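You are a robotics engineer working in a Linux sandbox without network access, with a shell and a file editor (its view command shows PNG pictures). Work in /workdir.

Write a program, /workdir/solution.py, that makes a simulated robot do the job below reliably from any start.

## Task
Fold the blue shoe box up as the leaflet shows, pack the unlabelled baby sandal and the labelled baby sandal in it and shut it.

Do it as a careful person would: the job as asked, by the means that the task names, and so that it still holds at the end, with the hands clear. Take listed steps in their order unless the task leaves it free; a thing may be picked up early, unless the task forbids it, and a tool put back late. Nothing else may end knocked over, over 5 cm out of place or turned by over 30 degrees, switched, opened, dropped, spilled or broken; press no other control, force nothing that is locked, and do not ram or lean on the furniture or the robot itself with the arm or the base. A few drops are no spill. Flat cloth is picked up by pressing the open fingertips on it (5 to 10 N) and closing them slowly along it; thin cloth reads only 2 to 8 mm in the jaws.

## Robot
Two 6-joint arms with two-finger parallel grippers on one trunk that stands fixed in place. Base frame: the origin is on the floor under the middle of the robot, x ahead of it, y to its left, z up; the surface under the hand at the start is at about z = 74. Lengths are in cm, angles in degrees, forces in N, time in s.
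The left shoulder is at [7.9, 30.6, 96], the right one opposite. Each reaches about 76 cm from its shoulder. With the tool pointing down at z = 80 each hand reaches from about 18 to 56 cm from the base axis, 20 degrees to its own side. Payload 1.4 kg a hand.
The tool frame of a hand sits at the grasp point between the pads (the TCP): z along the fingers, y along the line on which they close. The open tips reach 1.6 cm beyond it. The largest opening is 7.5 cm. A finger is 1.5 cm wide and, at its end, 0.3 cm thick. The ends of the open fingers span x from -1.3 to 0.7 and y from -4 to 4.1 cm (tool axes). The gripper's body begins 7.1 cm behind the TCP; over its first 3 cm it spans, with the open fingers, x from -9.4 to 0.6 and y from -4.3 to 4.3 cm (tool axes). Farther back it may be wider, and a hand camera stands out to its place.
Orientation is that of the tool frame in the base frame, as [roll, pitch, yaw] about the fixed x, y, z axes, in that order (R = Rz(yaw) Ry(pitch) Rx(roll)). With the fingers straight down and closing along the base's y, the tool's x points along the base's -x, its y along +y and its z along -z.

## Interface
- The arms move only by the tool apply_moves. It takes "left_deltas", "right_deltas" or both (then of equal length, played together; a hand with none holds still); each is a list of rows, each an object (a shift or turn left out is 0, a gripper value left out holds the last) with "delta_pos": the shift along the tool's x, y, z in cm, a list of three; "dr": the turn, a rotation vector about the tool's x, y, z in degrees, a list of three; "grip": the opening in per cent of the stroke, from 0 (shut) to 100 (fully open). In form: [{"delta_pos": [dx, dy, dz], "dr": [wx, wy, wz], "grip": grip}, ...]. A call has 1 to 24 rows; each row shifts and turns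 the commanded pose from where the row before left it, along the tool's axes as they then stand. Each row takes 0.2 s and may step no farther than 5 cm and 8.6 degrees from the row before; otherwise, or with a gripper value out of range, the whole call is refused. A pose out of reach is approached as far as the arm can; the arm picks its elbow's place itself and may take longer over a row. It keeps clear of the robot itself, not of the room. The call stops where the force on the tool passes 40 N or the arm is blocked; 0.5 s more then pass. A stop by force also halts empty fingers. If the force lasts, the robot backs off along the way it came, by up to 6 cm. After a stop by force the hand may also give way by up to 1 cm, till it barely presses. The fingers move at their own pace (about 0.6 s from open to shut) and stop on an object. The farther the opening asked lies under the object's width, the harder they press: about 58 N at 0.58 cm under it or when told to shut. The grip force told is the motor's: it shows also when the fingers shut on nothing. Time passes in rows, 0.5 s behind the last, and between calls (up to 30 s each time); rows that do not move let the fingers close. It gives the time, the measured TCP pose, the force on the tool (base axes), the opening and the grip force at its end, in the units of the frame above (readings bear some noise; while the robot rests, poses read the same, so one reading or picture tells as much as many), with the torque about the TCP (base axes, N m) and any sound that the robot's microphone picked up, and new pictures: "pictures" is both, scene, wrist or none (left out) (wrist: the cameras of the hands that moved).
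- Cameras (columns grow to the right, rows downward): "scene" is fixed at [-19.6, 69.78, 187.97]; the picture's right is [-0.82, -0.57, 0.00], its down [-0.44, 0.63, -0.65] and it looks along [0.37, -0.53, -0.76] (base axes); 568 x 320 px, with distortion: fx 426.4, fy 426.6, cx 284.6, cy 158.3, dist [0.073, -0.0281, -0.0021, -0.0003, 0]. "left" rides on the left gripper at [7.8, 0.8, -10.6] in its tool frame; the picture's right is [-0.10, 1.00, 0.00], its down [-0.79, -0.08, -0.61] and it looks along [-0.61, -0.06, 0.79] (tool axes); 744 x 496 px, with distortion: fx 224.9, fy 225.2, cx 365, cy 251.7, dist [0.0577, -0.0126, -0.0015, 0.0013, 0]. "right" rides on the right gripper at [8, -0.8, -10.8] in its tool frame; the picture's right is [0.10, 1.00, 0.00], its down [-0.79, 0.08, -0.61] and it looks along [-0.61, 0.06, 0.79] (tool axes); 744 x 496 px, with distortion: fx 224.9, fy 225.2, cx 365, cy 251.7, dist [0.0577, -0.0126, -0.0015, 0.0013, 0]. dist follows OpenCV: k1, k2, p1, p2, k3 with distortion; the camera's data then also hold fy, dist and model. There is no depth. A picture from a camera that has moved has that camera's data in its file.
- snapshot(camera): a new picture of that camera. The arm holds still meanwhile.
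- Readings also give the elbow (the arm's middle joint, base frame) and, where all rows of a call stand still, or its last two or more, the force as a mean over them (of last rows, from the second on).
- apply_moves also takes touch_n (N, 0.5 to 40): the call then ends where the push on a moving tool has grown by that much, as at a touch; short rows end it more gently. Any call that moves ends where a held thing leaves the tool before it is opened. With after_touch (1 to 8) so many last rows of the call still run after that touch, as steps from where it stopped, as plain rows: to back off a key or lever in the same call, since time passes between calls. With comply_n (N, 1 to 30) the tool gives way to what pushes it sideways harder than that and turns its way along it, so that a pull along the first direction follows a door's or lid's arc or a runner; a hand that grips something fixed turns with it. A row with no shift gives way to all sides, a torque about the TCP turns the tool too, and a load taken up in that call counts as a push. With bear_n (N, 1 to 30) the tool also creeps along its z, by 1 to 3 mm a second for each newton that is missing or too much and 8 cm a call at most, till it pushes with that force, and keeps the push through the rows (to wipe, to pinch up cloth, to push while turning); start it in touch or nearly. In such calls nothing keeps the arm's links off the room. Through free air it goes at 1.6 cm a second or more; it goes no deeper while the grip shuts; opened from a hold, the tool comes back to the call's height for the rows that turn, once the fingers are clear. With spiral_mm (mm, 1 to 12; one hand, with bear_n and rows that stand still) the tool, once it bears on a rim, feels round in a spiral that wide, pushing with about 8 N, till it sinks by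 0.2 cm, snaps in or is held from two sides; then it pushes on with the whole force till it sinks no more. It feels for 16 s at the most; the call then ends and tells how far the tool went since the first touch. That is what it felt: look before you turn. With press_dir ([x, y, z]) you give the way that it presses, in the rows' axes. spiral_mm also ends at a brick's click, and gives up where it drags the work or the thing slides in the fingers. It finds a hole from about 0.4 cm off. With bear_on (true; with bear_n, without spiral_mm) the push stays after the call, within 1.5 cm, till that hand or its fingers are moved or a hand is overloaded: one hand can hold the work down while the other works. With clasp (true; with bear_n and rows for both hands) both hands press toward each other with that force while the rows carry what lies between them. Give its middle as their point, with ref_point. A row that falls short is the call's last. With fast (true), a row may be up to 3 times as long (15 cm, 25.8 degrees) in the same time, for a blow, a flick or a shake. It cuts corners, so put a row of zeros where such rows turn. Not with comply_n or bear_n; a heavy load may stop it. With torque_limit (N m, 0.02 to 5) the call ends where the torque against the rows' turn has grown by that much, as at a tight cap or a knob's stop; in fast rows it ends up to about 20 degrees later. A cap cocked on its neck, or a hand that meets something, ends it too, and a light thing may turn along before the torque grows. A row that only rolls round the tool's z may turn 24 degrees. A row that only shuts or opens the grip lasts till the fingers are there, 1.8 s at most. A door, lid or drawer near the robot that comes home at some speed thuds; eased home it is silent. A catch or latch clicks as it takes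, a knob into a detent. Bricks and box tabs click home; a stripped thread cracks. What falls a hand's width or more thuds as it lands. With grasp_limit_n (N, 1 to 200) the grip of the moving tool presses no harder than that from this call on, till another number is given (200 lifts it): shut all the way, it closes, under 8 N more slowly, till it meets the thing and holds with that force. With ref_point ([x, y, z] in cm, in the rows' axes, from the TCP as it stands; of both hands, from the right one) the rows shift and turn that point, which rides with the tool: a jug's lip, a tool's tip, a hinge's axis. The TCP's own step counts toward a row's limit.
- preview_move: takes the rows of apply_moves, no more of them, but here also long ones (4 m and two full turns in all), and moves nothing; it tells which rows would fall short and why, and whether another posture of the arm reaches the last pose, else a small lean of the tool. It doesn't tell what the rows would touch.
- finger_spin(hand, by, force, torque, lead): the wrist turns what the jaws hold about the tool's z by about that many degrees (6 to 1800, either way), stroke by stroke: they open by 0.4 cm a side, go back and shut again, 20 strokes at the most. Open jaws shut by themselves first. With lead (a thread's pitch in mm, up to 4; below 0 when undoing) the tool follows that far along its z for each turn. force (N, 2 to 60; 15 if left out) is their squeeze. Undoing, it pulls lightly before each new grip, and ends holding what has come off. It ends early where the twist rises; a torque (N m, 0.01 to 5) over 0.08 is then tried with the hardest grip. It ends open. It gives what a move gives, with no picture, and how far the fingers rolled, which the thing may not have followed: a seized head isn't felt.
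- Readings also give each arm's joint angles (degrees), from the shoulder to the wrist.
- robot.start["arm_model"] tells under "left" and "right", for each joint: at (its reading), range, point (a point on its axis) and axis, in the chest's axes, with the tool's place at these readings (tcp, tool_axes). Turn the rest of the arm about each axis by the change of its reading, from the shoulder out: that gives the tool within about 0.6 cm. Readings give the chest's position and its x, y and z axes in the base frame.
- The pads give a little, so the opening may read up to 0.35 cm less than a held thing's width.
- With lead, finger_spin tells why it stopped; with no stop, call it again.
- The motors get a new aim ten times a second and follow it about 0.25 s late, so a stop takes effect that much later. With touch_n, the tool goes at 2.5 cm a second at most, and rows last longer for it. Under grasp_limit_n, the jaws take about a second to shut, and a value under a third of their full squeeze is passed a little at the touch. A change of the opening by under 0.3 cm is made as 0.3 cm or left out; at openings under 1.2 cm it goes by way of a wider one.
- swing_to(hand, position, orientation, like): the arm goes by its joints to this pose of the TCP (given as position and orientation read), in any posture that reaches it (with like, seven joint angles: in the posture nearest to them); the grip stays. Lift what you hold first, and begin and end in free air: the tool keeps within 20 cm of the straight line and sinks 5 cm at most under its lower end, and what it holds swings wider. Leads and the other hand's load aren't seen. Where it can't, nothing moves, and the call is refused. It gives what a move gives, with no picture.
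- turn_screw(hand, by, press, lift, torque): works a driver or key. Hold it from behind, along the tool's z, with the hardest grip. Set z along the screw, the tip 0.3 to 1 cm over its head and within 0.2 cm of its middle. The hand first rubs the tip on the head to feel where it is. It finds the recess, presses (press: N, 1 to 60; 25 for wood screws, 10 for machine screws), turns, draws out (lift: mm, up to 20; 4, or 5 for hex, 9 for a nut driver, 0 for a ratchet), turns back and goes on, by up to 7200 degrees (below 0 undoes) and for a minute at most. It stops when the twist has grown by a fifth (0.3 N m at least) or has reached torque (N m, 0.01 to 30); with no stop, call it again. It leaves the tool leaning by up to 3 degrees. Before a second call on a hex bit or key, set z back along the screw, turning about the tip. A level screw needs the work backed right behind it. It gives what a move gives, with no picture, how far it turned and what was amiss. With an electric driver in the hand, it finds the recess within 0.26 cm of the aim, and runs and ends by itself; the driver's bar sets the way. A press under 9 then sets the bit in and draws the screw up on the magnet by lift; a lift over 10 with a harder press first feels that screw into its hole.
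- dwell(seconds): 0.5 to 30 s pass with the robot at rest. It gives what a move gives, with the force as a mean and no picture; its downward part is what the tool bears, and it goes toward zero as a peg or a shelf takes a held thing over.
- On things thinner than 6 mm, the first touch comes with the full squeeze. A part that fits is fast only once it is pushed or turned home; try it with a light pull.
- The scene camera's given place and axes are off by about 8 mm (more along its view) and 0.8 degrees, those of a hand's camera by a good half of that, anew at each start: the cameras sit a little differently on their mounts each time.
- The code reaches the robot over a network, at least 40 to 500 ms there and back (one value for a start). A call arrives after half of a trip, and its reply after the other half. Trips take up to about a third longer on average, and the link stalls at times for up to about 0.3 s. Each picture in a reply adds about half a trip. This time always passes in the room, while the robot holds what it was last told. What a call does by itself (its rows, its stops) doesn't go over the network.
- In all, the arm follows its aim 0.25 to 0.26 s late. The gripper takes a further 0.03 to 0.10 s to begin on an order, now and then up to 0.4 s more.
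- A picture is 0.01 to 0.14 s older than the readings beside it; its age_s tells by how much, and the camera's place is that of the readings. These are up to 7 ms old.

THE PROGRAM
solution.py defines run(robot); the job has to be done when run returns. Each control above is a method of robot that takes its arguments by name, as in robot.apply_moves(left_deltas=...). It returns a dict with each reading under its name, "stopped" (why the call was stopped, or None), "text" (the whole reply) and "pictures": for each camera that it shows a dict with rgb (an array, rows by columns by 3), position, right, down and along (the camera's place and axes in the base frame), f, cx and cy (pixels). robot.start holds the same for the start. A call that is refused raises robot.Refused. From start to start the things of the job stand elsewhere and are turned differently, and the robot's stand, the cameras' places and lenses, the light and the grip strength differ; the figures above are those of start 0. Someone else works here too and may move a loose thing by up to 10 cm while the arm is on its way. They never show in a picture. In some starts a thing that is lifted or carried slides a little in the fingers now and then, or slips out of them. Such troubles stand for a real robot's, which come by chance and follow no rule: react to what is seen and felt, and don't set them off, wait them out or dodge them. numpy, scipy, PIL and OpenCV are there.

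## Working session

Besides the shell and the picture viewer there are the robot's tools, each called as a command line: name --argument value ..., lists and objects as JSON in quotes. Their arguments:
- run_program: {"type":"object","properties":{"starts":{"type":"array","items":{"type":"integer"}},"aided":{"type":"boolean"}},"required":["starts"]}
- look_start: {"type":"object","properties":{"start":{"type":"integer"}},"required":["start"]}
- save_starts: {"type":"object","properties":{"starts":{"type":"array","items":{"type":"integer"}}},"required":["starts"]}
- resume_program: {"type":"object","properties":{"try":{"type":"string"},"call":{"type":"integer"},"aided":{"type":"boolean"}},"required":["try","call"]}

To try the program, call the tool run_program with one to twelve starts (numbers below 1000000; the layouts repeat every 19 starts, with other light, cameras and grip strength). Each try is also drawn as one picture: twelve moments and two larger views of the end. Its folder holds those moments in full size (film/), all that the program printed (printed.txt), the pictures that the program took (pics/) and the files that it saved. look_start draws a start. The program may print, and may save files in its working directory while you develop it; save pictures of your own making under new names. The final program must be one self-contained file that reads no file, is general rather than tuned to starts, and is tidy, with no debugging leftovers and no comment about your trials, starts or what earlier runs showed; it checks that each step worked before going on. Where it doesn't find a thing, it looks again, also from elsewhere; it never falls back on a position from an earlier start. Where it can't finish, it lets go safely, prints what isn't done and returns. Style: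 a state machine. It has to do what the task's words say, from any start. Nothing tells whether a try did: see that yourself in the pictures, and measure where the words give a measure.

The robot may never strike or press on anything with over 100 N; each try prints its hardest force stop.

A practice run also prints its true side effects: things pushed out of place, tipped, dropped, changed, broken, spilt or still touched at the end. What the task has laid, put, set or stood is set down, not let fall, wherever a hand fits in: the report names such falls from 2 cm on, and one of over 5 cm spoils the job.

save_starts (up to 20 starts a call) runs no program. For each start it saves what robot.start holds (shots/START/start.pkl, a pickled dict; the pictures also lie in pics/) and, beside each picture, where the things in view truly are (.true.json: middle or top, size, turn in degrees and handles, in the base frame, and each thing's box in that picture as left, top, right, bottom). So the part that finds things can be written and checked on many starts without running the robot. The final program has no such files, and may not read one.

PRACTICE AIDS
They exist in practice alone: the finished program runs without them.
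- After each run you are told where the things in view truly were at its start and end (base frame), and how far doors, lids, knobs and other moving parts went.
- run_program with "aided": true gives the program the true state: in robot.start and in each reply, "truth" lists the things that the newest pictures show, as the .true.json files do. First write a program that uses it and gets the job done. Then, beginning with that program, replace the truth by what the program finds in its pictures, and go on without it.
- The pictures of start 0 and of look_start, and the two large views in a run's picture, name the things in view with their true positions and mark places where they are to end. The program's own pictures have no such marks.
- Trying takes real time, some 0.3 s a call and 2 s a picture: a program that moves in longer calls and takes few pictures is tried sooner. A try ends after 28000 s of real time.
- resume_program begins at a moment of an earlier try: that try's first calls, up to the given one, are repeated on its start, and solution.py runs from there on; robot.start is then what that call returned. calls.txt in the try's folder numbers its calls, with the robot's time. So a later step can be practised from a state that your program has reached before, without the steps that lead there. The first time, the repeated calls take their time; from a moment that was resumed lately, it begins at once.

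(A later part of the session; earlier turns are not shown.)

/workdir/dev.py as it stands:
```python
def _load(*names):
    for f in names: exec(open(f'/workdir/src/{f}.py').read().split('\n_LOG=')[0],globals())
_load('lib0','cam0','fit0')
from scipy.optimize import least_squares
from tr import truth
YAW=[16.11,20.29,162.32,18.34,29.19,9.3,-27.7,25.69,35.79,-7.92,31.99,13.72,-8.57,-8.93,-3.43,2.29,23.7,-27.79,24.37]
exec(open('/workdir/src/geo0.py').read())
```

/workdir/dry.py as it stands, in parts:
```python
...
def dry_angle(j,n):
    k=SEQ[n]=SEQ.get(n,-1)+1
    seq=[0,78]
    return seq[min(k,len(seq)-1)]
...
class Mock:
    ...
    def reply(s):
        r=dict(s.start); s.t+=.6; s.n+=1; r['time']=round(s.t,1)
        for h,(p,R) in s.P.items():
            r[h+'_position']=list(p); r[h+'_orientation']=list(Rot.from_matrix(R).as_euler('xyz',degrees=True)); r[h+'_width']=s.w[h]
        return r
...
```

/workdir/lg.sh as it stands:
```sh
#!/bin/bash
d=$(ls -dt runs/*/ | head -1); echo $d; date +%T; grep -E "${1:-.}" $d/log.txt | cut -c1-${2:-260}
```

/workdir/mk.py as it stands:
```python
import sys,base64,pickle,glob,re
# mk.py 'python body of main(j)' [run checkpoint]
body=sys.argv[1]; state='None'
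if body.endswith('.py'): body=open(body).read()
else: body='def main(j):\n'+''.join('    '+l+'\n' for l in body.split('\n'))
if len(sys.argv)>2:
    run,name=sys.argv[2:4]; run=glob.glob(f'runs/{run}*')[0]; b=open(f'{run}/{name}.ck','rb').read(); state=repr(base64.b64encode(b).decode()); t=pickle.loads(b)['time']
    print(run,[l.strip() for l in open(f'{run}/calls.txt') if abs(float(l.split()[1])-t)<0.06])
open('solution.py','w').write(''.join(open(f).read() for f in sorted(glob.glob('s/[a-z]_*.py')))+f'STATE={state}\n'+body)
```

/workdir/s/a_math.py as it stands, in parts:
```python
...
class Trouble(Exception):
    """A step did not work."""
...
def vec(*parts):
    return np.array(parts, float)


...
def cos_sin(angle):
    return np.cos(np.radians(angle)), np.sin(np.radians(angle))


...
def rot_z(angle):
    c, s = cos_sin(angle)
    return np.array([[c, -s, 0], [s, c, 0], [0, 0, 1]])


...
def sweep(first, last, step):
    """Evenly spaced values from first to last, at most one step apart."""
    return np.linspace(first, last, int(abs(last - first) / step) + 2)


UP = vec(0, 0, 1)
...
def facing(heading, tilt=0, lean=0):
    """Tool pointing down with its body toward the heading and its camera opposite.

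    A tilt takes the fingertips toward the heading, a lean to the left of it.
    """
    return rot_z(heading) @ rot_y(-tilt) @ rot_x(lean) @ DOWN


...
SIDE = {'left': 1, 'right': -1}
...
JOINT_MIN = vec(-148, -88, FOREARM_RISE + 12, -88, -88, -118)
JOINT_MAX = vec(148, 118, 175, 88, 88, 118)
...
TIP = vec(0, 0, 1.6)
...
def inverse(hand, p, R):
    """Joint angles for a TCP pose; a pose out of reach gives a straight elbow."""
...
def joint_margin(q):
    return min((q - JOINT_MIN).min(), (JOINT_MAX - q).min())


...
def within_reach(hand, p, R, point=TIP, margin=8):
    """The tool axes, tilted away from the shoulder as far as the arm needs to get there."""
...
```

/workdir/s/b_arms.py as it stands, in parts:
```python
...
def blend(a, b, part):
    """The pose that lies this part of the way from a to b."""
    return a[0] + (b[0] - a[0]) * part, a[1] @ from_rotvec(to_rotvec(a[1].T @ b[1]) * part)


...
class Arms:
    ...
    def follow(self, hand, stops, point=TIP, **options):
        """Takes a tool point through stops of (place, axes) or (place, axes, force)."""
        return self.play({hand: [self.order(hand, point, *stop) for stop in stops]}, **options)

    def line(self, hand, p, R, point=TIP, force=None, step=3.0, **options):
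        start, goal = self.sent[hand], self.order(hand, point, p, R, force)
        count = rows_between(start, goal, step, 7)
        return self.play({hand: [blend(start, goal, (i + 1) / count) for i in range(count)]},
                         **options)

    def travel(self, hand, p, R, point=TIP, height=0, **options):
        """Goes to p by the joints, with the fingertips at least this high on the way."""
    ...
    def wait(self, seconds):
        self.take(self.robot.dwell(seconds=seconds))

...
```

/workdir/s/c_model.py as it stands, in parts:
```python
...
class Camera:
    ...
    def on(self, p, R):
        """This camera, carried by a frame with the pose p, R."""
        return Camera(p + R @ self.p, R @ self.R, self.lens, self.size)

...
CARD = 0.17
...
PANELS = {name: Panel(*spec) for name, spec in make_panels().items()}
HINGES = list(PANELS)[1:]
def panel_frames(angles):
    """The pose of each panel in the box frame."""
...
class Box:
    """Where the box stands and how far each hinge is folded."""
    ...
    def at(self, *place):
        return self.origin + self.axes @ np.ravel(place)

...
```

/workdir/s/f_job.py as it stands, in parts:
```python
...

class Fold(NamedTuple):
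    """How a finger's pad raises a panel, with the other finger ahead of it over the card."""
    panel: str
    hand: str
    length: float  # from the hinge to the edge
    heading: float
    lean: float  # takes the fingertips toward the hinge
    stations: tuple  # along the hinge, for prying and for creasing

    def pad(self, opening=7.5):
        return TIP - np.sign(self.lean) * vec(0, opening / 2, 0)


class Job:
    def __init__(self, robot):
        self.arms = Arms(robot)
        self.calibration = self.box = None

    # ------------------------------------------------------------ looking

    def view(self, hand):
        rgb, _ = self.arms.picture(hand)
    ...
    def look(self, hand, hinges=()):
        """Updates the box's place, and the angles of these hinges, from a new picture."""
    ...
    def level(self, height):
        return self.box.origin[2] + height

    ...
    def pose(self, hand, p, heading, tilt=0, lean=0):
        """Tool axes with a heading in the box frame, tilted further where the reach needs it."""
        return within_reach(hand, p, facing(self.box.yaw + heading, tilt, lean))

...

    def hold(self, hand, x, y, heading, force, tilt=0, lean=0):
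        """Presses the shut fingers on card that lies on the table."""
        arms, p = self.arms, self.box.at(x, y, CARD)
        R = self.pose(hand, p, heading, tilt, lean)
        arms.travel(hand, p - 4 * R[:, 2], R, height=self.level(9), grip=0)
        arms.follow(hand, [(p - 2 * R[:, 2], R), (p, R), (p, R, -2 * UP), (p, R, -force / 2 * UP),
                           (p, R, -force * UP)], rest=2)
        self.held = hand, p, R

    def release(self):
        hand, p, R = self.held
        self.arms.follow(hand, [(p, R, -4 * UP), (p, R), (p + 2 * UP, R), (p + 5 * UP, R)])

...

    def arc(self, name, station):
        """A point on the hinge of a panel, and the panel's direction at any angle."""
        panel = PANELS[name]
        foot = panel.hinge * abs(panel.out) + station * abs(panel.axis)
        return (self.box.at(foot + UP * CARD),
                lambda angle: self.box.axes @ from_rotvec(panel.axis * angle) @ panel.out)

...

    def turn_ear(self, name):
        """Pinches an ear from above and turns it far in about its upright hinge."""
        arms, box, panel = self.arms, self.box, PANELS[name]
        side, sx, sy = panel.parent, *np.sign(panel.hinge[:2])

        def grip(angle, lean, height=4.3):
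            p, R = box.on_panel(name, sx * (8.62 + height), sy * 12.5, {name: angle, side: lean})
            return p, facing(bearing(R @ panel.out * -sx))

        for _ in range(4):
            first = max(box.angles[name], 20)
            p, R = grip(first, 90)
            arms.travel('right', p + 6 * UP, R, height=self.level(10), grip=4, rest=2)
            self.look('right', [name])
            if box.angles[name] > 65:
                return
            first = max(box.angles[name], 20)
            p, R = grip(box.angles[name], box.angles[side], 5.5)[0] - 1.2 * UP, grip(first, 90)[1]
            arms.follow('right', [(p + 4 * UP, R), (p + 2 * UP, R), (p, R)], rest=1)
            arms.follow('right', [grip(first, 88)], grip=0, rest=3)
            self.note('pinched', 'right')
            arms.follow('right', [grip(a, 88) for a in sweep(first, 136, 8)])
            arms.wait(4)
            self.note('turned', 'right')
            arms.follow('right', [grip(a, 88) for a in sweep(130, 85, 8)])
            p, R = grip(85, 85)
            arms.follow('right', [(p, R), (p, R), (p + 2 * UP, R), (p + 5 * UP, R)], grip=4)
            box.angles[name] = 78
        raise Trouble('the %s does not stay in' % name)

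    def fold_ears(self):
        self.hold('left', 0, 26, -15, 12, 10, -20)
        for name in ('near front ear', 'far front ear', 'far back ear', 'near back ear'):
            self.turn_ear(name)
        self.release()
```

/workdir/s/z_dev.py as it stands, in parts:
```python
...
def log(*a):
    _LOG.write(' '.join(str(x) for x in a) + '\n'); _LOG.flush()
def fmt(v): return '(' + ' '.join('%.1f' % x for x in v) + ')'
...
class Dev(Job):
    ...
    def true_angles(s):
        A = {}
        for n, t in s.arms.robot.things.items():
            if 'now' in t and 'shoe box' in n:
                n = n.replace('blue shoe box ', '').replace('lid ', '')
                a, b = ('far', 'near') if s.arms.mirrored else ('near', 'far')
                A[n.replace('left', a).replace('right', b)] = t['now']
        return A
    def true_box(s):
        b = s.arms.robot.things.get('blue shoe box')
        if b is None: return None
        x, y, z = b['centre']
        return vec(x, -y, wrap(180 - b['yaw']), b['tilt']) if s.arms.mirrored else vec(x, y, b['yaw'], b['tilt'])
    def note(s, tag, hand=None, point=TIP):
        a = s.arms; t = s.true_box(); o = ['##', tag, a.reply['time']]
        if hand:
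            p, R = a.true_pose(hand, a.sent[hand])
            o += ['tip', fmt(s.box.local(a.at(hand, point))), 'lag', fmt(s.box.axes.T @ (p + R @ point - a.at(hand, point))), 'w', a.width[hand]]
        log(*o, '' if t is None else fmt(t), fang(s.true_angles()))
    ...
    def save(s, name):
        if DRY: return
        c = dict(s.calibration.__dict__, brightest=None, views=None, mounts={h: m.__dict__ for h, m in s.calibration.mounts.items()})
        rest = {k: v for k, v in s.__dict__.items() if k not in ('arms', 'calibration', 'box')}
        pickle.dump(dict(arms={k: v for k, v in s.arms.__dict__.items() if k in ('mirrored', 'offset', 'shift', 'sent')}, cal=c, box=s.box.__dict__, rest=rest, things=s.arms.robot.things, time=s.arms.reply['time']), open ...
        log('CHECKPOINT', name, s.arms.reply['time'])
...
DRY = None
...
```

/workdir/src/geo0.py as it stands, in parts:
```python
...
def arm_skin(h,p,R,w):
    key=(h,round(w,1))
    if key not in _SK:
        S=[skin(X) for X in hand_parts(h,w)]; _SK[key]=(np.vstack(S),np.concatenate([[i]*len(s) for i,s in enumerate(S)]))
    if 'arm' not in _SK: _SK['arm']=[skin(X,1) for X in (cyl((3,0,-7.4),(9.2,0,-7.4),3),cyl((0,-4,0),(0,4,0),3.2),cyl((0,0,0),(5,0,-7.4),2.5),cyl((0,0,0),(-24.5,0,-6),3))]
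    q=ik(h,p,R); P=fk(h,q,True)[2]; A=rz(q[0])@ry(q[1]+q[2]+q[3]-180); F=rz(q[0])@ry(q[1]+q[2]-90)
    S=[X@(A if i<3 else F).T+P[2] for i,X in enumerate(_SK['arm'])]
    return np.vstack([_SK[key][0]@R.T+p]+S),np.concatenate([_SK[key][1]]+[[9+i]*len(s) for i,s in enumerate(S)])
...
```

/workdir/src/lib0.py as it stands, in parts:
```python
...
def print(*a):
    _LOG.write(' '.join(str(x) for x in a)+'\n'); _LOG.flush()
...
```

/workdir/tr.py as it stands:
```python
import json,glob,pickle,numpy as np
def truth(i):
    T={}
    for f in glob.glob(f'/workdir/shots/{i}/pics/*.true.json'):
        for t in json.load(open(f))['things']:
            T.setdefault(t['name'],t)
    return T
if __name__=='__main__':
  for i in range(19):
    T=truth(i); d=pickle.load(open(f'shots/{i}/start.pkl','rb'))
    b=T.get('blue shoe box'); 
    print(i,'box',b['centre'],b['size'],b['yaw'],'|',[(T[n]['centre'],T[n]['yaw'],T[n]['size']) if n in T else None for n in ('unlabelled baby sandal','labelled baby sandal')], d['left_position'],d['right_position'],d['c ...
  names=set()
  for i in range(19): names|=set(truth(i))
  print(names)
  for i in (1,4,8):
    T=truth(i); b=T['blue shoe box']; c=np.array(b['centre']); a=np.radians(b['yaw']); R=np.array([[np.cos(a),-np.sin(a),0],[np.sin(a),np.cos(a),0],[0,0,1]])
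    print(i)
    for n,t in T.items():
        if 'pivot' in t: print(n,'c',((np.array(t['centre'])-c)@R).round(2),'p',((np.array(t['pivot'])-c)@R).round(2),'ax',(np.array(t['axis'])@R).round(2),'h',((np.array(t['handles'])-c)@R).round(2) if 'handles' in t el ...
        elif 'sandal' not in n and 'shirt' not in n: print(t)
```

resume_program --try "028_start15" --call 30 --aided true

```text
start 15: the program ran to its end; ended at 177 s after 83 calls; force stops 0; side effects: bx box is still touched; picture: runs/031_start15/film.png
truly, at the start (base frame, cm): blue shoe box middle [36.0, -11.9, 74.1], turned 2.0 degrees; unlabelled baby sandal middle [31.0, 37.4, 76.6], turned -78.0 degrees; blue shoe box inside top [36.0, -11.7, 74.2], turned 2.0 degrees; labelled baby sandal middle [30.4, -47.1, 76.6], turned 114.0 degrees; folded child t-shirt middle [35.1, 60.8, 79.1], turned -90.0 degrees; blue shoe box lid flap middle [34.5, 23.9, 74.1], turned to 0.0 degrees (shut 90.0, open 0.0); folded child t-shirt middle [35.3, 61.5, 77.1], turned -89.0 degrees; folded child t-shirt middle [34.1, 60.9, 75.0], turned -91.0 degrees; tape dispenser middle [-7.0, -73.0, 99.6], turned -160.0 degrees; blue shoe box lid middle [35.0, 12.5, 74.1], turned to -0.0 degrees (shut 90.0, open 0.0); blue shoe box left lid wing middle [24.1, 12.4, 74.1], turned to -0.0 degrees (shut 90.0, open 0.0); blue shoe box inner wall middle [36.8, -31.4, 74.1], turned to -0.0 degrees (shut 90.0, open 0.0); blue shoe box left front ear middle [24.5, -24.1, 74.1], turned to -0.0 degrees (shut 90.0, open 0.0); blue shoe box wall top middle [36.6, -27.9, 74.1], turned to -0.0 degrees (shut 90.0, open 0.0); blue shoe box right lid wing middle [45.8, 13.3, 74.1], turned to 0.0 degrees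 (shut 90.0, open 0.0); blue shoe box front wall middle [36.5, -24.3, 74.1], turned to -0.0 degrees (shut 90.0, open 0.0)
truly, at the end (base frame, cm): blue shoe box middle [40.4, -12.5, 74.1], turned 3.0 degrees; unlabelled baby sandal middle [31.0, 37.4, 76.6], turned -78.0 degrees; blue shoe box inside top [40.4, -12.4, 74.2], turned 3.0 degrees; labelled baby sandal middle [30.4, -47.1, 76.6], turned 114.0 degrees; blue shoe box left side middle [28.5, -13.2, 74.1], turned to 0.1 degrees (shut 90.0, open 0.0); blue shoe box right side middle [52.4, -11.8, 74.1], turned to 0.2 degrees (shut 90.0, open 0.0); blue shoe box right back ear middle [51.7, -0.1, 74.1], turned to 0.2 degrees (shut 90.0, open 0.0); blue shoe box back wall middle [39.7, -0.1, 74.1], turned to 0.1 degrees (shut 90.0, open 0.0); blue shoe box left front ear middle [29.1, -24.9, 74.1], turned to 0.2 degrees (shut 90.0, open 0.0); blue shoe box left back ear middle [27.8, -1.5, 74.1], turned to 0.1 degrees (shut 90.0, open 0.0); blue shoe box right front ear middle [53.0, -23.5, 74.1], turned to -0.0 degrees (shut 90.0, open 0.0); blue shoe box front wall middle [41.1, -24.9, 74.1], turned to 0.3 degrees (shut 90.0, open 0.0); blue shoe box right lid wing middle [49.9, 12.8, 74.1], turned to 0.1 degrees (shut 90.0, open 0.0); blue shoe box wall top middle [41.3, -28.5, 74.2], turned to 0.1 degrees (shut 90.0, open 0.0); blue shoe box lid middle [39.1, 11.8, 74.1], turned to -0.1 degrees (shut 90.0, open 0.0); blue shoe box inner wall middle [41.5, -32.1, 74.2], turned to -0.1 degrees (shut 90.0, open 0.0)
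truly, parts that move: blue shoe box lid flap turns from 90 (shut) to 0 (open) degrees: 0 at the start, 0 to 0.2 on the way, 0.2 at the end; blue shoe box lid turns from 90 (shut) to 0 (open) degrees: -0 at the start, -0.1 to -0 on the way, -0.1 at the end; blue shoe box left lid wing turns from 90 (shut) to 0 (open) degrees: -0 at the start, -0 to 0.1 on the way, 0.1 at the end; blue shoe box inner wall turns from 90 (shut) to 0 (open) degrees: -0 at the start, -0.1 to -0 on the way, -0.1 at the end; blue shoe box left front ear turns from 90 (shut) to 0 (open) degrees: -0 at the start, -0 to 0.2 on the way, 0.2 at the end; blue shoe box wall top turns from 90 (shut) to 0 (open) degrees: -0 at the start, -0 to 0.2 on the way, 0.1 at the end; blue shoe box right lid wing turns from 90 (shut) to 0 (open) degrees: 0 at the start, 0 to 0.1 on the way, 0.1 at the end; blue shoe box front wall turns from 90 (shut) to 0 (open) degrees: -0 at the start, -0 to 0.3 on the way, 0.3 at the end
```

```bash
cd /workdir; ./lg.sh . 330 | head -30
```

```text
runs/031_start15/
01:53:55
## (90, 0, -3) 6 z-0.01 -0.35 0.01 rot(0.8 -1.2 -0.0)| 1.4:0.01/-0.01/0.05 3.6:0.02/-0.04/0.02 6.7:0.01/-0.02/0.05 0.2:3.27/1.21/1.96 (40.0 -12.4 1.0) 0.2
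## (90, 0, -3) 8 z-0.00 -0.42 -0.01 rot(0.0 -1.2 0.2)| 1.7:0.05/0.02/0.01 4.9:0.06/-0.08/-0.01 7.1:0.09/-0.12/0.01 10.1:0.10/-0.18/0.00 -0.0:4.79/1.77/2.43 (40.1 -12.4 2.0) -0.0
## (90, 15, -3) 6 z-0.04 -0.44 0.00 rot(0.0 -1.2 -0.0)| 2.2:0.01/0.01/0.03 5.1:0.01/0.01/0.02 7.3:0.03/0.03/0.05 0.2:4.49/1.68/2.32 (40.1 -12.4 2.0) 0.2
## (90, 15, -3) 8 z-0.04 -0.56 0.01 rot(-0.7 -1.5 0.0)| 2.0:0.00/0.03/0.03 4.9:0.01/0.01/-0.00 7.1:0.03/0.03/0.04 9.6:0.01/0.04/0.03 -0.0:5.28/2.20/2.74 (40.1 -12.4 2.0) -0.0
## (100, 25, -3) 6 z-0.01 -0.56 -0.02 rot(-0.5 -1.3 -0.1)| 2.0:0.04/0.04/0.07 4.3:0.02/0.01/0.03 6.9:0.04/0.01/0.05 -0.0:4.00/1.31/2.21 (40.2 -12.4 2.0) -0.0
## (90, -15, -3) 6 z0.06 -0.29 -0.03 rot(0.5 -0.9 0.3)| 1.3:0.03/-0.04/0.05 3.6:0.02/-0.05/0.03 6.0:0.06/-0.13/0.01 -0.0:1.65/0.32/0.94 (40.2 -12.5 3.0) -0.0
## (90, 15, -7) 6 z-0.10 -0.52 0.02 rot(-0.1 -1.1 -0.0)| 2.5:0.03/0.01/0.05 4.7:0.04/0.02/0.08 0.4:3.81/1.46/2.11 (40.3 -12.5 3.0) 0.4
## (105, 15, -3) 5 z-0.04 -0.41 -0.03 rot(-0.3 -1.1 -0.0)| 2.1:0.02/0.03/0.02 4.2:0.00/0.03/-0.01 0.3:0.29/0.05/0.79 (40.3 -12.5 3.0) 0.3
## (105, 15, -3) 7 z-0.06 -0.51 0.03 rot(-0.5 -1.2 0.0)| 1.6:0.03/0.02/0.04 4.6:0.01/-0.00/0.01 6.7:0.02/-0.00/0.02 9.3:0.00/-0.03/0.04 11.8:0.03/-0.10/0.04 (40.4 -12.5 3.0) -0.0
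## (105, 15, -3) 6 z-0.05 -0.48 -0.01 rot(0.1 -1.3 -0.1)| 1.7:-0.01/-0.01/0.04 4.3:0.00/-0.00/0.02 7.0:0.02/0.00/0.07 0.1:4.18/1.67/2.34 (40.4 -12.5 3.0) 0.1
```

```bash
cd /workdir; cat > m2.py <<'E'
def main(j):
    a=j.arms; box=j.box
    j.hold('left',6.5,4,-15,24,3,-22); _,hp,hR=j.held
    T=[((78,0,-3),(78,24,-3),(100,24,-3),7,5,19),((78,0,-3),(78,24,-3),(92,24,-6),7,5,19),((80,-8,-3),(80,24,-3),(100,24,-8),7,5,19),((70,0,-3),(70,24,-3),(95,24,-3),7,5,19),((105,15,-3),None,None,10,10,19),((105,15,-3),None,None,12.5,12.5,37)]
    for k,(s0,s1,s2,N,N2,top) in enumerate(T):
        L=6.7; name='near side'; w=7.5
        pf,pb=TIP+vec(.6,w/2,0),TIP+vec(-.7,w/2,0); pt=pb if s1 else pf
        hinge,way=j.arc(name,-2.5); out=way(0); F=lambda s: facing(box.yaw+s[0],*s[1:]); R=F(s0)
        edge=hinge+out*L; o=[]
        a.travel('right',edge+.9*out+3*UP,R,pt,grip=w,height=j.level(9) if k==0 else 0)
        a.follow('right',[(edge+.9*out+1.5*UP,R),(edge+.9*out,R),(edge+.9*out,R,-6*UP)],pt,rest=2)
        if not DRY: z=a.at('right',pt)[2]-edge[2]; edge=edge+z*UP; hinge=hinge+z*UP; o.append('z%.2f'%z)
        down=3.5
        a.follow('right',[(edge+.9*out,R,-down*UP),(edge+.4*out,R,-down*UP-1.5*out),(edge,R,-down*UP-3*out),(edge,R,-down*UP-4.5*out),(edge,R,-down*UP-4.5*out),(edge,R,-down*UP-7*out)],pt,rest=1)
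        if not s1:
            a.follow('left',[(hp,hR,-24*UP+5*out)]); a.follow('right',[(edge,R,-down*UP-N*out)],pt,rest=1)
        p0=a.at('right',pt); o.append('%.2f %.2f|'%((p0-edge)@out,p0[2]-edge[2]))
        def rec(tag=''):
            A=j.true_angles()[name]; o.append('%s%.1f:%.2f/%.2f'%(tag,A,*[L*np.sin(np.radians(A))-a.at('right',q)[2]+edge[2] for q in (pb,pf)])); return A
        x0=7
        a.follow('right',[(hinge+way(x)*L,R,-N*out) for x in (0,4,7.5)],pt); rec()
        if s1:
            for s in (s1,s2):
                a.follow('right',[(hinge+way(7.5)*L,blend((UP,R),(UP,F(s)),u)[1],-N*out) for u in (.2,.4,.6,.8,1)],pt); R=F(s); rec('*')
        for x in np.arange(10,top+1,3):
            a.follow('right',[(hinge+way(x)*L,R,-N2*out)],pt); A=rec()
            if A<.5*x-3: break
        o.append(fmt(a.reply['right_contact_force']))
        a.follow('right',[(hinge+way(x*.8)*L,R,-2*out),(hinge+way(12)*(L+.3),R),(hinge+way(12)*(L+1.5)+1*UP,R)],pt)
        if not s1: a.follow('left',[(hp,hR,-24*UP)])
        t=j.true_box(); log('##',s0,s2,N,*o,fmt(t[:3]),j.true_angles()[name])
        if 't0' in dir(): box.origin[:2]+=t[:2]-t0[:2]; box.yaw+=t[2]-t0[2]
        t0=t
E
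python3 mk.py m2.py 028 placed; python3 dry.py 15 2>&1 | sort | uniq -c | head
```

```text
runs/028_start15 ['30 62.4 s apply_moves']
      1 dry ok 53 calls 74 s
```

resume_program --try "028_start15" --call 30 --aided true

```text
start 15: the program ran to its end; ended at 150 s after 55 calls; force stops 0; side effects: none; picture: runs/032_start15/film.png
truly, at the start (base frame, cm): blue shoe box middle [36.0, -11.9, 74.1], turned 2.0 degrees; unlabelled baby sandal middle [31.0, 37.4, 76.6], turned -78.0 degrees; blue shoe box inside top [36.0, -11.7, 74.2], turned 2.0 degrees; labelled baby sandal middle [30.4, -47.1, 76.6], turned 114.0 degrees; folded child t-shirt middle [35.1, 60.8, 79.1], turned -90.0 degrees; blue shoe box lid flap middle [34.5, 23.9, 74.1], turned to 0.0 degrees (shut 90.0, open 0.0); folded child t-shirt middle [35.3, 61.5, 77.1], turned -89.0 degrees; folded child t-shirt middle [34.1, 60.9, 75.0], turned -91.0 degrees; tape dispenser middle [-7.0, -73.0, 99.6], turned -160.0 degrees; blue shoe box lid middle [35.0, 12.5, 74.1], turned to -0.0 degrees (shut 90.0, open 0.0); blue shoe box left lid wing middle [24.1, 12.4, 74.1], turned to -0.0 degrees (shut 90.0, open 0.0); blue shoe box inner wall middle [36.8, -31.4, 74.1], turned to -0.0 degrees (shut 90.0, open 0.0); blue shoe box left front ear middle [24.5, -24.1, 74.1], turned to -0.0 degrees (shut 90.0, open 0.0); blue shoe box wall top middle [36.6, -27.9, 74.1], turned to -0.0 degrees (shut 90.0, open 0.0); blue shoe box right lid wing middle [45.8, 13.3, 74.1], turned to 0.0 degrees (shut 90.0, open 0.0); blue shoe box front wall middle [36.5, -24.3, 74.1], turned to -0.0 degrees (shut 90.0, open 0.0)
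truly, at the end (base frame, cm): blue shoe box middle [41.8, -12.9, 74.1], turned 7.0 degrees; unlabelled baby sandal middle [31.0, 37.4, 76.6], turned -78.0 degrees; blue shoe box inside top [41.8, -12.8, 74.2], turned 7.0 degrees; labelled baby sandal middle [30.4, -47.1, 76.6], turned 114.0 degrees; blue shoe box left side middle [30.0, -14.3, 74.1], turned to 0.2 degrees (shut 90.0, open 0.0); blue shoe box right side middle [53.7, -11.5, 74.1], turned to 0.2 degrees (shut 90.0, open 0.0); blue shoe box right back ear middle [52.3, 0.2, 74.1], turned to 0.2 degrees (shut 90.0, open 0.0); blue shoe box back wall middle [40.3, -0.6, 74.1], turned to 0.0 degrees (shut 90.0, open 0.0); blue shoe box left front ear middle [31.4, -26.0, 74.1], turned to 0.3 degrees (shut 90.0, open 0.0); blue shoe box left back ear middle [28.6, -2.7, 74.1], turned to 0.0 degrees (shut 90.0, open 0.0); blue shoe box right front ear middle [55.1, -23.1, 74.1], turned to 0.1 degrees (shut 90.0, open 0.0); blue shoe box front wall middle [43.3, -25.2, 74.1], turned to 0.0 degrees (shut 90.0, open 0.0); blue shoe box right lid wing middle [49.6, 13.0, 74.1], turned to 0.1 degrees (shut 90.0, open 0.0); leaflet middle [70.5, -8.8, 87.3], turned -92.0 degrees; blue shoe box wall top middle [43.7, -28.8, 74.1], turned to 0.0 degrees (shut 90.0, open 0.0); blue shoe box lid middle [38.9, 11.3, 74.1], turned to -0.0 degrees (shut 90.0, open 0.0)
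truly, parts that move: blue shoe box lid flap turns from 90 (shut) to 0 (open) degrees: 0 at the start, 0 to 0.2 on the way, 0.2 at the end; blue shoe box lid turns from 90 (shut) to 0 (open) degrees: -0 at the start, -0.1 to -0 on the way, -0 at the end; blue shoe box left lid wing turns from 90 (shut) to 0 (open) degrees: -0 at the start, -0 to 0.1 on the way, 0.1 at the end; blue shoe box inner wall turns from 90 (shut) to 0 (open) degrees: -0 at the start, -0.1 to -0 on the way, -0.1 at the end; blue shoe box left front ear turns from 90 (shut) to 0 (open) degrees: -0 at the start, -0 to 0.3 on the way, 0.3 at the end; blue shoe box wall top turns from 90 (shut) to 0 (open) degrees: -0 at the start, -0 to 0.2 on the way, 0 at the end; blue shoe box right lid wing turns from 90 (shut) to 0 (open) degrees: 0 at the start, 0 to 0.1 on the way, 0.1 at the end; blue shoe box front wall turns from 90 (shut) to 0 (open) degrees: -0 at the start, -0 to 0.3 on the way, 0 at the end
```

```bash
cd /workdir; ./lg.sh . 400 | head -30
```

```text
runs/032_start15/
01:59:25
## (78, 0, -3) (100, 24, -3) 7 z0.02 -0.34 -0.02| 4.1:-0.01/-0.00 *-0.0:-2.00/-1.40 *-0.0:-2.15/-1.64 -0.0:-1.84/-1.32 (-1.5 -0.3 0.9) (40.0 -12.4 2.0) -0.0
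## (78, 0, -3) (92, 24, -6) 7 z0.00 -0.48 -0.02| 5.4:-0.04/-0.02 *0.3:-2.29/-1.69 *0.3:-2.39/-1.84 0.3:-2.04/-1.50 (0.8 1.1 -2.5) (40.1 -12.5 2.0) 0.3
## (80, -8, -3) (100, 24, -8) 7 z0.05 -0.39 -0.01| 4.3:-0.01/-0.19 *7.8:0.05/0.58 *-0.0:-2.24/-1.74 -0.0:-2.03/-1.52 (2.2 0.8 -0.4) (40.2 -12.5 3.0) -0.0
## (70, 0, -3) (95, 24, -3) 7 z0.03 -0.41 -0.01| 4.4:0.00/0.01 *0.4:-2.53/-1.90 *0.4:-2.14/-1.62 0.4:-1.91/-1.38 (4.8 -0.4 -0.9) (40.2 -12.6 3.0) 0.4
## (105, 15, -3) None 10 z-0.05 -0.74 -0.00| 5.3:-0.31/0.02 7.8:-0.31/0.02 10.8:-0.32/-0.00 12.7:-0.32/0.01 15.7:-0.32/-0.00 (-8.6 -2.6 -5.9) (40.4 -12.6 4.0) -0.0
!! STOP 144.4 stopped in row 3 (right hand): the arm was blocked (hand on something outside); the commanded pose is now the measured one []
## (105, 15, -3) None 12.5 z-0.04 0.87 0.08| 0.2:-4.61/-4.36 0.2:-4.88/-4.63 (0.0 -0.4 -1.7) (41.8 -12.9 7.0) 0.2
```

```bash
cd /workdir; python3 - <<'E'
s=open('s/f_job.py').read()
a=s.index('class Fold'); b=s.index('class Job')
s=s[:a]+'''class Hold(NamedTuple):
    """Where shut fingers press the card on the table, in the box frame."""
    hand: str
    x: float
    y: float
    heading: float
    tilt: float = 0
    lean: float = 0


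class Stroke(NamedTuple):
    """A finger's pad swings an edge up about a hinge, with the other finger ahead of it."""
    hand: str
    hinge: tuple
    edge: tuple
    heading: float

    @property
    def length(self):
        return np.linalg.norm(vec(*self.edge) - self.hinge)

    @property
    def out(self):
        return vec(*(vec(*self.edge) - self.hinge), 0) / self.length

    @property
    def side(self):
        return np.sign(self.out @ rot_z(self.heading)[:, 1])

    def pad(self, opening=7.5):
        return TIP + vec(0.3, self.side * opening / 2, 0)


# For each panel: the hold and the stroke that break its crease, then those that stand it up.
SIDES = {
    'near side': (Hold('left', -10.6, 2, -80), Stroke('right', (-8.62, -1), (15.3, -1), -90),
                  Hold('left', 5.5, 6, -15, 3, -22), Stroke('right', (-8.62, -5), (-15.3, -5), 90)),
    'far side': (Hold('right', 10.6, -2, 10, 15), Stroke('left', (8.62, 2), (-15.3, 2), -90),
                 Hold('left', -3.5, 7, -10, 22, -22), Stroke('right', (8.62, -6.5), (15.3, -6.5), -90))}


'''+s[b:]
a=s.index('    def hold('); b=s.index('    def release')
s=s[:a]+'''    def hold(self, hold, force=22):
        arms, hand, p = self.arms, hold.hand, self.box.at(hold.x, hold.y, CARD)
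        R = self.pose(hand, p, *hold[3:])
        arms.travel(hand, p - 4 * R[:, 2], R, height=self.level(9), grip=0)
        arms.follow(hand, [(p - 2 * R[:, 2], R), (p, R), (p, R, -2 * UP), (p, R, -force / 2 * UP),
                           (p, R, -force * UP)], rest=2)
        self.held = hand, p, R

'''+s[b:]
a=s.index('    def arc('); b=s.index('    def turn_ear')
s=s[:a]+'''    def arc(self, stroke):
        """The point on the hinge, the way from it at any angle, and the tool axes at any lean."""
        box, out = self.box, self.box.axes @ stroke.out
        return (box.at(*stroke.hinge, CARD), lambda angle: vec(*cos_sin(angle)) @ [out, UP],
                lambda back: facing(box.yaw + stroke.heading, 0, -stroke.side * back))

    def look_at(self, stroke, hinges):
        hinge, way, leaning = self.arc(stroke)
        above = hinge + way(0) * (stroke.length - 3) + 11 * UP
        self.arms.travel(stroke.hand, above, within_reach(stroke.hand, above, leaning(0)),
                         height=self.level(9), grip=7.5, rest=2)
        self.look(stroke.hand, hinges)

    def touch_down(self, stroke, R):
        """Sets the finger on the table beside the edge; gives its depth and the force to bear."""
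        arms, hand, pad = self.arms, stroke.hand, stroke.pad()
        hinge, way, _ = self.arc(stroke)
        start = hinge + way(0) * (stroke.length + 1)
        arms.travel(hand, start + 4 * UP, R, pad)
        arms.follow(hand, [(start + 1.5 * UP, R), (start, R), (start, R, -6 * UP)], pad, rest=2)
        sunk = (start - arms.at(hand, pad))[2]
        return UP * min(sunk, 0.9), UP * (-3.5 if sunk < 0.9 else 0)

    def pry(self, stroke, push, top=36):
        """Carries an edge up on a finger by friction and back; tells whether it stayed on."""
        arms, hand, pad, length = self.arms, stroke.hand, stroke.pad(), stroke.length
        hinge, way, leaning = self.arc(stroke)
        depth, bear = self.touch_down(stroke, leaning(3))

        def stop(angle, force, gap=0, bear=0):
            return (hinge - depth + way(angle) * (length + gap), leaning(3 - angle / 2),
                    bear - way(angle) * force)

        arms.follow(hand, [stop(0, force, gap, bear) for gap, force in
                           ((1, 0), (0.4, 1.5), (0, 3), (0, 4.5), (0, 4.5), (0, push))], pad, rest=1)
        self.note('pushed %.2f' % depth[2], hand, pad)
        for angles in ((0, 1, 2, 4, 6, 9), sweep(12, top, 3)):
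            arms.follow(hand, [stop(a, push) for a in angles], pad)
            self.note('pried', hand, pad)
            carried = np.linalg.norm(arms.at(hand, pad) + depth - hinge) > length - 2.5
            if not carried:
                arms.follow(hand, [stop(angles[-1], 0)], pad)
                break
        else:
            arms.wait(2)
            arms.follow(hand, [stop(a, push * (0.5 + a / top / 2)) for a in sweep(top - 3, 4, 4)]
                        + [stop(3, 1.5), stop(3, 0, 1.5)], pad)
        arms.line(hand, arms.at(hand) + 8 * UP, leaning(0))
        return carried

    def break_crease(self, name, hold, stroke):
        """Holds a panel down and lifts the rest of the blank, so that the panel stays ajar."""
        for attempt in range(6):
            self.look_at(stroke, [name])
            self.hold(hold)
            carried = self.pry(stroke, 6.5 + attempt % 3)
            self.release()
            self.note('broken')
            if carried:
                return
        raise Trouble('the %s cannot be lifted off the table' % name)

    def crease(self, stroke, first):
        """Gets under a panel that is ajar and folds it far over, so that it stays upright."""
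        arms, hand, length = self.arms, stroke.hand, stroke.length
        hinge, way, leaning = self.arc(stroke)
        R = leaning(5)
        depth, _ = self.touch_down(stroke, R)

        def place(angle):
            if angle > 90:
                return hinge + way(angle) * (length - 2.2)
            return hinge - depth + way(angle) * length - UP * min(2.2, angle / 22 + 0.6)

        def stop(angle):
            if angle > 90:
                return place(angle), R, way(angle + 90) * 2.5
            return place(angle), R, -way(0) * np.interp(angle, (9, 18, 40, 70), (3, 6.5, 6.5, 2.5))

        middle = max(first + 10, 55)
        arms.follow(hand, [(place(9) + way(0) * 1.2, R), (place(first) + way(0) * 0.5, R)]
                    + [stop(a) for a in sweep(first, middle, 5)], stroke.pad())
        self.note('half', hand, stroke.pad())
        pad = stroke.pad(3)
        arms.follow(hand, [stop(a) for a in sweep(middle + 5, 140, 9)], pad, grip=3)
        arms.wait(4)
        self.note('creased', hand, pad)
        arms.follow(hand, [(place(a), R) for a in (125, 110, 95, 80, 66)]
                    + [(place(66) + UP * z, R) for z in (2, 5)], pad)

    def stand_up(self, name, hold, stroke):
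        """Folds a panel that is ajar till it stays upright."""
        self.look_at(stroke, [name])
        self.hold(hold)
        for _ in range(5):
            self.crease(stroke, max(self.box.angles[name], 9))
            self.look_at(stroke, [name])
            if self.box.angles[name] > 68:
                self.release()
                return
        raise Trouble('the %s does not stay up' % name)

    def fold_pair(self, panels):
        for name, plan in panels.items():
            self.break_crease(name, *plan[:2])
            self.spread()
        for name, plan in panels.items():
            self.stand_up(name, *plan[2:])
            self.spread()

    def spread(self):
        """Takes each hand up and out to its own side."""
        for hand, side in SIDE.items():
            p = self.arms.at(hand)
            p = vec(np.clip(p[0], 32, 42), p[1] + 12 * side, self.level(15))
            self.arms.travel(hand, p, facing(0), height=self.level(10))

'''+s[b:]
s=s.replace("self.hold('left', 0, 26, -15, 12, 10, -20)","self.hold(Hold('left', 0, 26, -15, 10, -20), 12)")
open('s/f_job.py','w').write(s)
E
cat > m1.py <<'E'
def main(j):
    j.fold_pair(SIDES); j.save("sides")
    j.fold_ears(); j.save("ears")
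E
sed -i 's/    seq=\[0,78\]/    seq=[0,12,78] if "side" in n or "wing" in n else [0,78]/' dry.py
python3 mk.py m1.py 024 placed; python3 dry.py 15 2>&1 | head -30
```

```text
runs/024_start15 ['25 54.0 s apply_moves']
look_at:823 < break_crease:867 < fold_pair:918 | hands 0.6 ('phi', 'cam', 12)
hold:764 < break_crease:868 < fold_pair:918 | hands 0.2 ('phi', 'cam', 0)
hold:765 < break_crease:868 < fold_pair:918 | hands 0.6 ('link', 'fore', 2)
touch_down:832 < pry:841 < break_crease:869 | hands 1.4 ('q5', 'fore', 0)
pry:851 < break_crease:869 < fold_pair:918 | hands 0.4 ('f1up', 'cam', 5)
"/workdir/solution.py", line 918, in fold_pair
    self.break_crease(name, *plan[:2])
    ~~~~~~~~~~~~~~~~~^^^^^^^^^^^^^^^^^
  File "/workdir/solution.py", line 869, in break_crease
    carried = self.pry(stroke, 6.5 + attempt % 3)
  File "/workdir/solution.py", line 851, in pry
    arms.follow(hand, [stop(a, push) for a in angles], pad)
    ~~~~~~~~~~~^^^^^^^^^^^^^^^^^^^^^^^^^^^^^^^^^^^^^^^^^^^^
  File "/workdir/solution.py", line 263, in follow
    return self.play({hand: [self.order(hand, point, *stop) for stop in stops]}, **options)
                             ~~~~~~~~~~^^^^^^^^^^^^^^^^^^^^
  File "/workdir/dry.py", line 17, in noforce
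    order(s,hand,point,p,R,force)
    ~~~~~^^^^^^^^^^^^^^^^^^^^^^^^
  File "/workdir/solution.py", line 226, in order
    raise Trouble('the %s hand cannot reach %s' % (self.real(hand), p.round()))
Trouble: the left hand cannot reach [ 24. -11.  82.]
```

```bash
cd /workdir; cat > hopt.py <<'E'
# offline search for holder poses
import sys,glob,numpy as np,itertools
import dev as D
from scipy.spatial import cKDTree
for f in sorted(glob.glob('s/[a-f]_*.py')): exec(open(f).read())
C=Box(37.5,-12.5,0,74); J=Job.__new__(Job); J.box=C
def cloud(hand,stops):
    S=[D.arm_skin(hand,p-R@pt,R,w) for p,R,pt,w in stops]; Q=np.array([inverse(hand,p-R@pt,R) for p,R,pt,w in stops])
    m=np.minimum(Q-JOINT_MIN,JOINT_MAX-Q).min(0); body=min(X[(I<9)&(X[:,2]<84.5),0].min() if ((I<9)&(X[:,2]<84.5)).any() else 99 for X,I in S)
    print('  margin',m.min().round(),'joint',m.argmin(),'body',round(body,1)); return np.vstack([X for X,I in S])
def card(states):
    out=[]
    for A in states:
        F=panel_frames({**C.angles,**A}); p0,R0=F[A['flat']] if 'flat' in A else F['base']
        for n,(p,R) in F.items():
            P=PANELS[n]; g=np.array([[x,y,0] for x in np.arange(-15.3,15.4,.6) for y in np.arange(-23,39,.6)]); g=np.vstack([g[(g@P.normals.T<=P.limits).all(1)],P.rim])
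            X=(g@R.T+p-p0)@R0; out.append(X[X[:,2]>1.5]+C.origin)
    return np.vstack(out)
def look_stop(s):
    h,way,ln=J.arc(s); ab=h+way(0)*(s.length-3)+11*UP; return [(ab,within_reach(s.hand,ab,ln(0)),TIP,7.5)]
def pry_cloud(s,turn=.5,top=36):
    h,way,ln=J.arc(s); print(s)
    return cloud(s.hand,look_stop(s)+[(h+way(a)*(s.length+g),ln(3-a*turn),s.pad(),7.5) for a,g in ((0,1),(3,-6),(12,0),(12,-6),(24,0),(24,-6),(top,0),(top,-6))])
def crease_cloud(s):
    h,way,ln=J.arc(s); L=s.length; R=ln(5); print(s)
    return cloud(s.hand,look_stop(s)+[(h+way(a)*r,R,s.pad(w),w) for a,r,w in ((0,L+1.3,7.5),(20,L-5,7.5),(45,L-1.5,7.5),(75,4.5,3),(105,4.5,3),(140,4.5,3),(66,10,3))])
def search(hand,other,cards,xs,ys,heads,tilts=(0,10,20),leans=(-20,-10,0,10,20),show=3):
    T=cKDTree(other); K=cKDTree(cards); res=[]
    for x,y,h,t,l in itertools.product(xs,ys,heads,tilts,leans):
        p=C.at(x,y,.17); R=facing(h,t,l); mq=joint_margin(inverse(hand,p-R@TIP,R)); mq=min(mq,joint_margin(inverse(hand,p+9*UP-R@TIP,R)))
        if mq<8: continue
        X,I=D.arm_skin(hand,p-R@TIP,R,0); X=X[::2]; I=I[::2]
        if X[(I<9)&(X[:,2]<84.5),0].min()<18.5: continue
        g=min(T.query(X,distance_upper_bound=5)[0].min(),5); k=min(K.query(X,distance_upper_bound=5)[0].min(),5)
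        low=X[(I!=0)&(I!=2),2].min()-74
        res.append((min(g,3.5)+min(k,2.5)+min(low,2)-.02*np.hypot(t,l),x,y,h,t,l,round(g,1),round(k,1),round(mq)))
    for r in sorted(res,reverse=True)[:show]: print('     Hold',hand,r[1:6],'hand',r[6],'card',r[7],'margin',r[8])
sw=lambda n,base={}:[{**base,n:a} for a in (30,60,90,110,135)]
tl=lambda n,base={}:[{**base,n:a,'flat':n} for a in (20,40)]
E
cat > h2.py <<'E'
from hopt import *
LH=(-110,-90,-70,-50,-30,-10,10); RH=tuple(-x for x in LH)
for hd in (90,-90): search('left',pry_cloud(Stroke('right',(-8.62,-3),(15.3,-3),hd)),card(tl('near side')),(-10.8,),(2,),LH)
for turn in (0,.5):
  search('right',pry_cloud(Stroke('left',(8.62,3),(-15.3,3),-90),turn),card(tl('far side')),(10.8,),(-2,),RH+(-30,))
  search('left',pry_cloud(Stroke('right',(8.62,-3),(-15.3,-3),90),turn),card(tl('far side')),(10.8,),(2,),LH+(30,))
E
python3 h2.py
```

```text
Stroke(hand='right', hinge=(-8.62, -3), edge=(15.3, -3), heading=90)
  margin 16.0 joint 3 body 34.8
     Hold left (-10.8, 2, -90, 0, 10) hand 4.6 card 3.9 margin 24
     Hold left (-10.8, 2, -90, 10, 10) hand 4.0 card 3.9 margin 41
     Hold left (-10.8, 2, -90, 0, 20) hand 5 card 4.2 margin 31
Stroke(hand='right', hinge=(-8.62, -3), edge=(15.3, -3), heading=-90)
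  margin 10.0 joint 5 body 34.8
     Hold left (-10.8, 2, -90, 10, 10) hand 3.8 card 3.9 margin 41
     Hold left (-10.8, 2, -90, 0, 20) hand 5 card 4.2 margin 31
     Hold left (-10.8, 2, -90, 10, 20) hand 5 card 4.2 margin 48
Stroke(hand='left', hinge=(8.62, 3), edge=(-15.3, 3), heading=-90)
  margin -12.0 joint 2 body 18.3
     Hold right (10.8, -2, 70, 0, 0) hand 0.1 card 3.4 margin 19
     Hold right (10.8, -2, 30, 0, 0) hand 0.1 card 3.2 margin 15
     Hold right (10.8, -2, 50, 0, 0) hand 0.1 card 3.3 margin 17
Stroke(hand='right', hinge=(8.62, -3), edge=(-15.3, -3), heading=90)
  margin 33.0 joint 3 body 18.3
     Hold left (10.8, 2, -110, 20, 20) hand 0.1 card 2.3 margin 30
     Hold left (10.8, 2, -110, 10, 20) hand 0.1 card 1.7 margin 16
     Hold left (10.8, 2, -90, 20, 20) hand 0.1 card 1.4 margin 26
Stroke(hand='left', hinge=(8.62, 3), edge=(-15.3, 3), heading=-90)
  margin -14.0 joint 3 body 18.3
     Hold right (10.8, -2, 50, 0, 0) hand 0.1 card 3.3 margin 17
     Hold right (10.8, -2, 70, 0, 0) hand 0.1 card 3.4 margin 19
     Hold right (10.8, -2, 110, 0, 0) hand 0.0 card 2.7 margin 25
Stroke(hand='right', hinge=(8.62, -3), edge=(-15.3, -3), heading=90)
  margin 18.0 joint 3 body 18.3
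     Hold left (10.8, 2, -110, 20, 20) hand 0.0 card 2.3 margin 30
     Hold left (10.8, 2, -110, 10, 20) hand 0.0 card 1.7 margin 16
     Hold left (10.8, 2, -90, 20, 20) hand 0.0 card 1.4 margin 26
```

```bash
cd /workdir; python3 - <<'E'
s=open('s/f_job.py').read()
s=s.replace("    edge: tuple\n    heading: float\n","    edge: tuple\n    heading: float\n    tilt: float = 0\n")
s=s.replace("lambda back: facing(box.yaw + stroke.heading, 0, -stroke.side * back))","lambda back: facing(box.yaw + stroke.heading, stroke.tilt, -stroke.side * back))")
s=s.replace("TIP + vec(0.3, self.side * opening / 2, 0)","TIP + vec(0.6, self.side * opening / 2, 0)")
open('s/f_job.py','w').write(s)
E
sed -i 's/(24,-6),(top,0),(top,-6)/(24,-5),(top,0),(top,-3)/' hopt.py
cat > h2.py <<'E'
from hopt import *
LH=(-110,-90,-70,-50,-30,-10,10,30,60,90); RH=tuple(-x for x in LH)
search('left',pry_cloud(Stroke('right',(-8.62,-3),(15.3,-3),90,10),.3),card(tl('near side')),(-10.8,),(1,),LH)
for st,t in ((5,22),(7,15)):
  search('right',pry_cloud(Stroke('left',(8.62,st),(-15.3,st),-90,t),.2),card(tl('far side')),(10.8,),(st-4,),RH)
S={'near side':90,'far side':90,**{n:88 for n in HINGES if 'ear' in n.split()},'front wall':90,'wall top':90,'inner wall':90}
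print('WINGS')
for hd in (-90,90): search('right',pry_cloud(Stroke('left',(-8.23,27),(14.2,27),hd,10),.3),card(tl('near wing',S)),(-10.4,),(24,),RH)
for st,t in ((24.5,22),):
  search('left',pry_cloud(Stroke('right',(8.23,st),(-14.2,st),90,t),.2),card(tl('far wing',S)),(10.4,),(st+3,),LH)
search('left',crease_cloud(Stroke('right',(-8.23,24.5),(-14.2,24.5),90,15)),card(sw('near wing',S)),(3,6),(27,31),LH)
search('right',crease_cloud(Stroke('left',(-8.23,28.5),(-14.2,28.5),-90,15)),card(sw('near wing',S)),(3,6),(17.5,20),RH)
S['near wing']=80
search('right',crease_cloud(Stroke('left',(8.23,28.5),(14.2,28.5),-90,15)),card(sw('far wing',S)),(-4,-2),(17.5,20),RH)
print('SIDES')
search('left',crease_cloud(Stroke('right',(-8.62,-4),(-15.3,-4),90,15)),card(sw('near side')),(3,6),(3,6),LH)
search('right',crease_cloud(Stroke('left',(-8.62,4),(-15.3,4),-90,15)),card(sw('near side')),(3,6),(-3,-6),RH)
search('left',crease_cloud(Stroke('right',(8.62,-4),(15.3,-4),90,15)),card(sw('far side',{'near side':80})),(-4,-2),(4,7),LH)
E
python3 h2.py
```

```text
Stroke(hand='right', hinge=(-8.62, -3), edge=(15.3, -3), heading=90, tilt=10)
  margin 22.0 joint 3 body 36.7
     Hold left (-10.8, 1, -90, 0, 0) hand 3.9 card 3.5 margin 12
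     Hold left (-10.8, 1, -110, 0, 0) hand 3.7 card 3.4 margin 15
     Hold left (-10.8, 1, -70, 0, 10) hand 4.6 card 3.2 margin 12
Stroke(hand='left', hinge=(8.62, 5), edge=(-15.3, 5), heading=-90, tilt=22)
  margin 36.0 joint 3 body 18.3
     Hold right (10.8, 1, -90, 0, -10) hand 2.8 card 3.9 margin 8
     Hold right (10.8, 1, 50, 10, 20) hand 2.6 card 3.7 margin 9
     Hold right (10.8, 1, 30, 10, 20) hand 3.3 card 1.7 margin 25
Stroke(hand='left', hinge=(8.62, 7), edge=(-15.3, 7), heading=-90, tilt=15)
  margin 29.0 joint 3 body 18.3
     Hold right (10.8, 3, -60, 0, 0) hand 0.5 card 3.3 margin 20
     Hold right (10.8, 3, 30, 10, 20) hand 1.6 card 1.7 margin 25
     Hold right (10.8, 3, 50, 20, 20) hand 1.7 card 1.6 margin 27
WINGS
Stroke(hand='left', hinge=(-8.23, 27), edge=(14.2, 27), heading=-90, tilt=10)
  margin 24.0 joint 3 body 35.5
     Hold right (-10.4, 24, 90, 0, -10) hand 5 card 3.6 margin 21
     Hold right (-10.4, 24, 70, 0, -10) hand 3.5 card 3.0 margin 12
     Hold right (-10.4, 24, 90, 10, -10) hand 5 card 2.6 margin 39
Stroke(hand='left', hinge=(-8.23, 27), edge=(14.2, 27), heading=90, tilt=10)
  margin 6.0 joint 5 body 35.5
     Hold right (-10.4, 24, 90, 0, -10) hand 4.1 card 3.6 margin 21
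     Hold right (-10.4, 24, 90, 10, -10) hand 4.1 card 2.6 margin 39
     Hold right (-10.4, 24, 90, 0, -20) hand 5 card 3.9 margin 29
Stroke(hand='right', hinge=(8.23, 24.5), edge=(-14.2, 24.5), heading=90, tilt=22)
  margin 31.0 joint 3 body 19.4
     Hold left (10.4, 27.5, 90, 0, 10) hand 0.8 card 3.6 margin 11
     Hold left (10.4, 27.5, 90, 0, 0) hand 0.3 card 3.2 margin 14
     Hold left (10.4, 27.5, -50, 20, -20) hand 1.3 card 2.0 margin 27
Stroke(hand='right', hinge=(-8.23, 24.5), edge=(-14.2, 24.5), heading=90, tilt=15)
  margin 36.0 joint 3 body 18.8
     Hold left (6, 31, -30, 0, -20) hand 3.4 card 5 margin 19
     Hold left (6, 31, -70, 20, -20) hand 3.7 card 5 margin 19
     Hold left (6, 31, -50, 10, -20) hand 3.4 card 5 margin 22
Stroke(hand='left', hinge=(-8.23, 28.5), edge=(-14.2, 28.5), heading=-90, tilt=15)
  margin 26.0 joint 2 body 18.8
     Hold right (6, 17.5, 50, 20, 10) hand 3.8 card 2.6 margin 36
     Hold right (6, 17.5, 30, 10, 10) hand 3.3 card 2.4 margin 16
     Hold right (6, 17.5, 10, 10, 10) hand 3.3 card 2.3 margin 27
Stroke(hand='left', hinge=(8.23, 28.5), edge=(14.2, 28.5), heading=-90, tilt=15)
  margin 21.0 joint 3 body 37.3
     Hold right (-4, 17.5, 110, 20, -20) hand 3.5 card 1.5 margin 61
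     Hold right (-2, 17.5, -30, 10, 20) hand 2.7 card 1.5 margin 44
     Hold right (-4, 17.5, -10, 10, 20) hand 2.7 card 1.5 margin 61
SIDES
Stroke(hand='right', hinge=(-8.62, -4), edge=(-15.3, -4), heading=90, tilt=15)
  margin 23.0 joint 2 body 17.7
     Hold left (3, 6, -10, 0, -20) hand 3.5 card 3.7 margin 26
     Hold left (6, 6, -30, 10, -20) hand 5 card 3.9 margin 13
     Hold left (6, 6, -50, 20, -10) hand 4.1 card 4.2 margin 30
Stroke(hand='left', hinge=(-8.62, 4), edge=(-15.3, 4), heading=-90, tilt=15)
  margin 41.0 joint 3 body 17.7
     Hold right (6, -3, -90, 0, -10) hand 4.0 card 5 margin 14
     Hold right (6, -6, 50, 0, 10) hand 3.7 card 5 margin 20
     Hold right (6, -6, 30, 0, 10) hand 4.8 card 5 margin 24
Stroke(hand='right', hinge=(8.62, -4), edge=(15.3, -4), heading=90, tilt=15)
  margin 21.0 joint 3 body 38.0
     Hold left (-4, 7, 10, 10, -20) hand 2.9 card 2.8 margin 61
     Hold left (-2, 7, 30, 10, -20) hand 2.8 card 2.6 margin 44
     Hold left (-4, 7, 30, 0, -20) hand 3.7 card 1.7 margin 42
```

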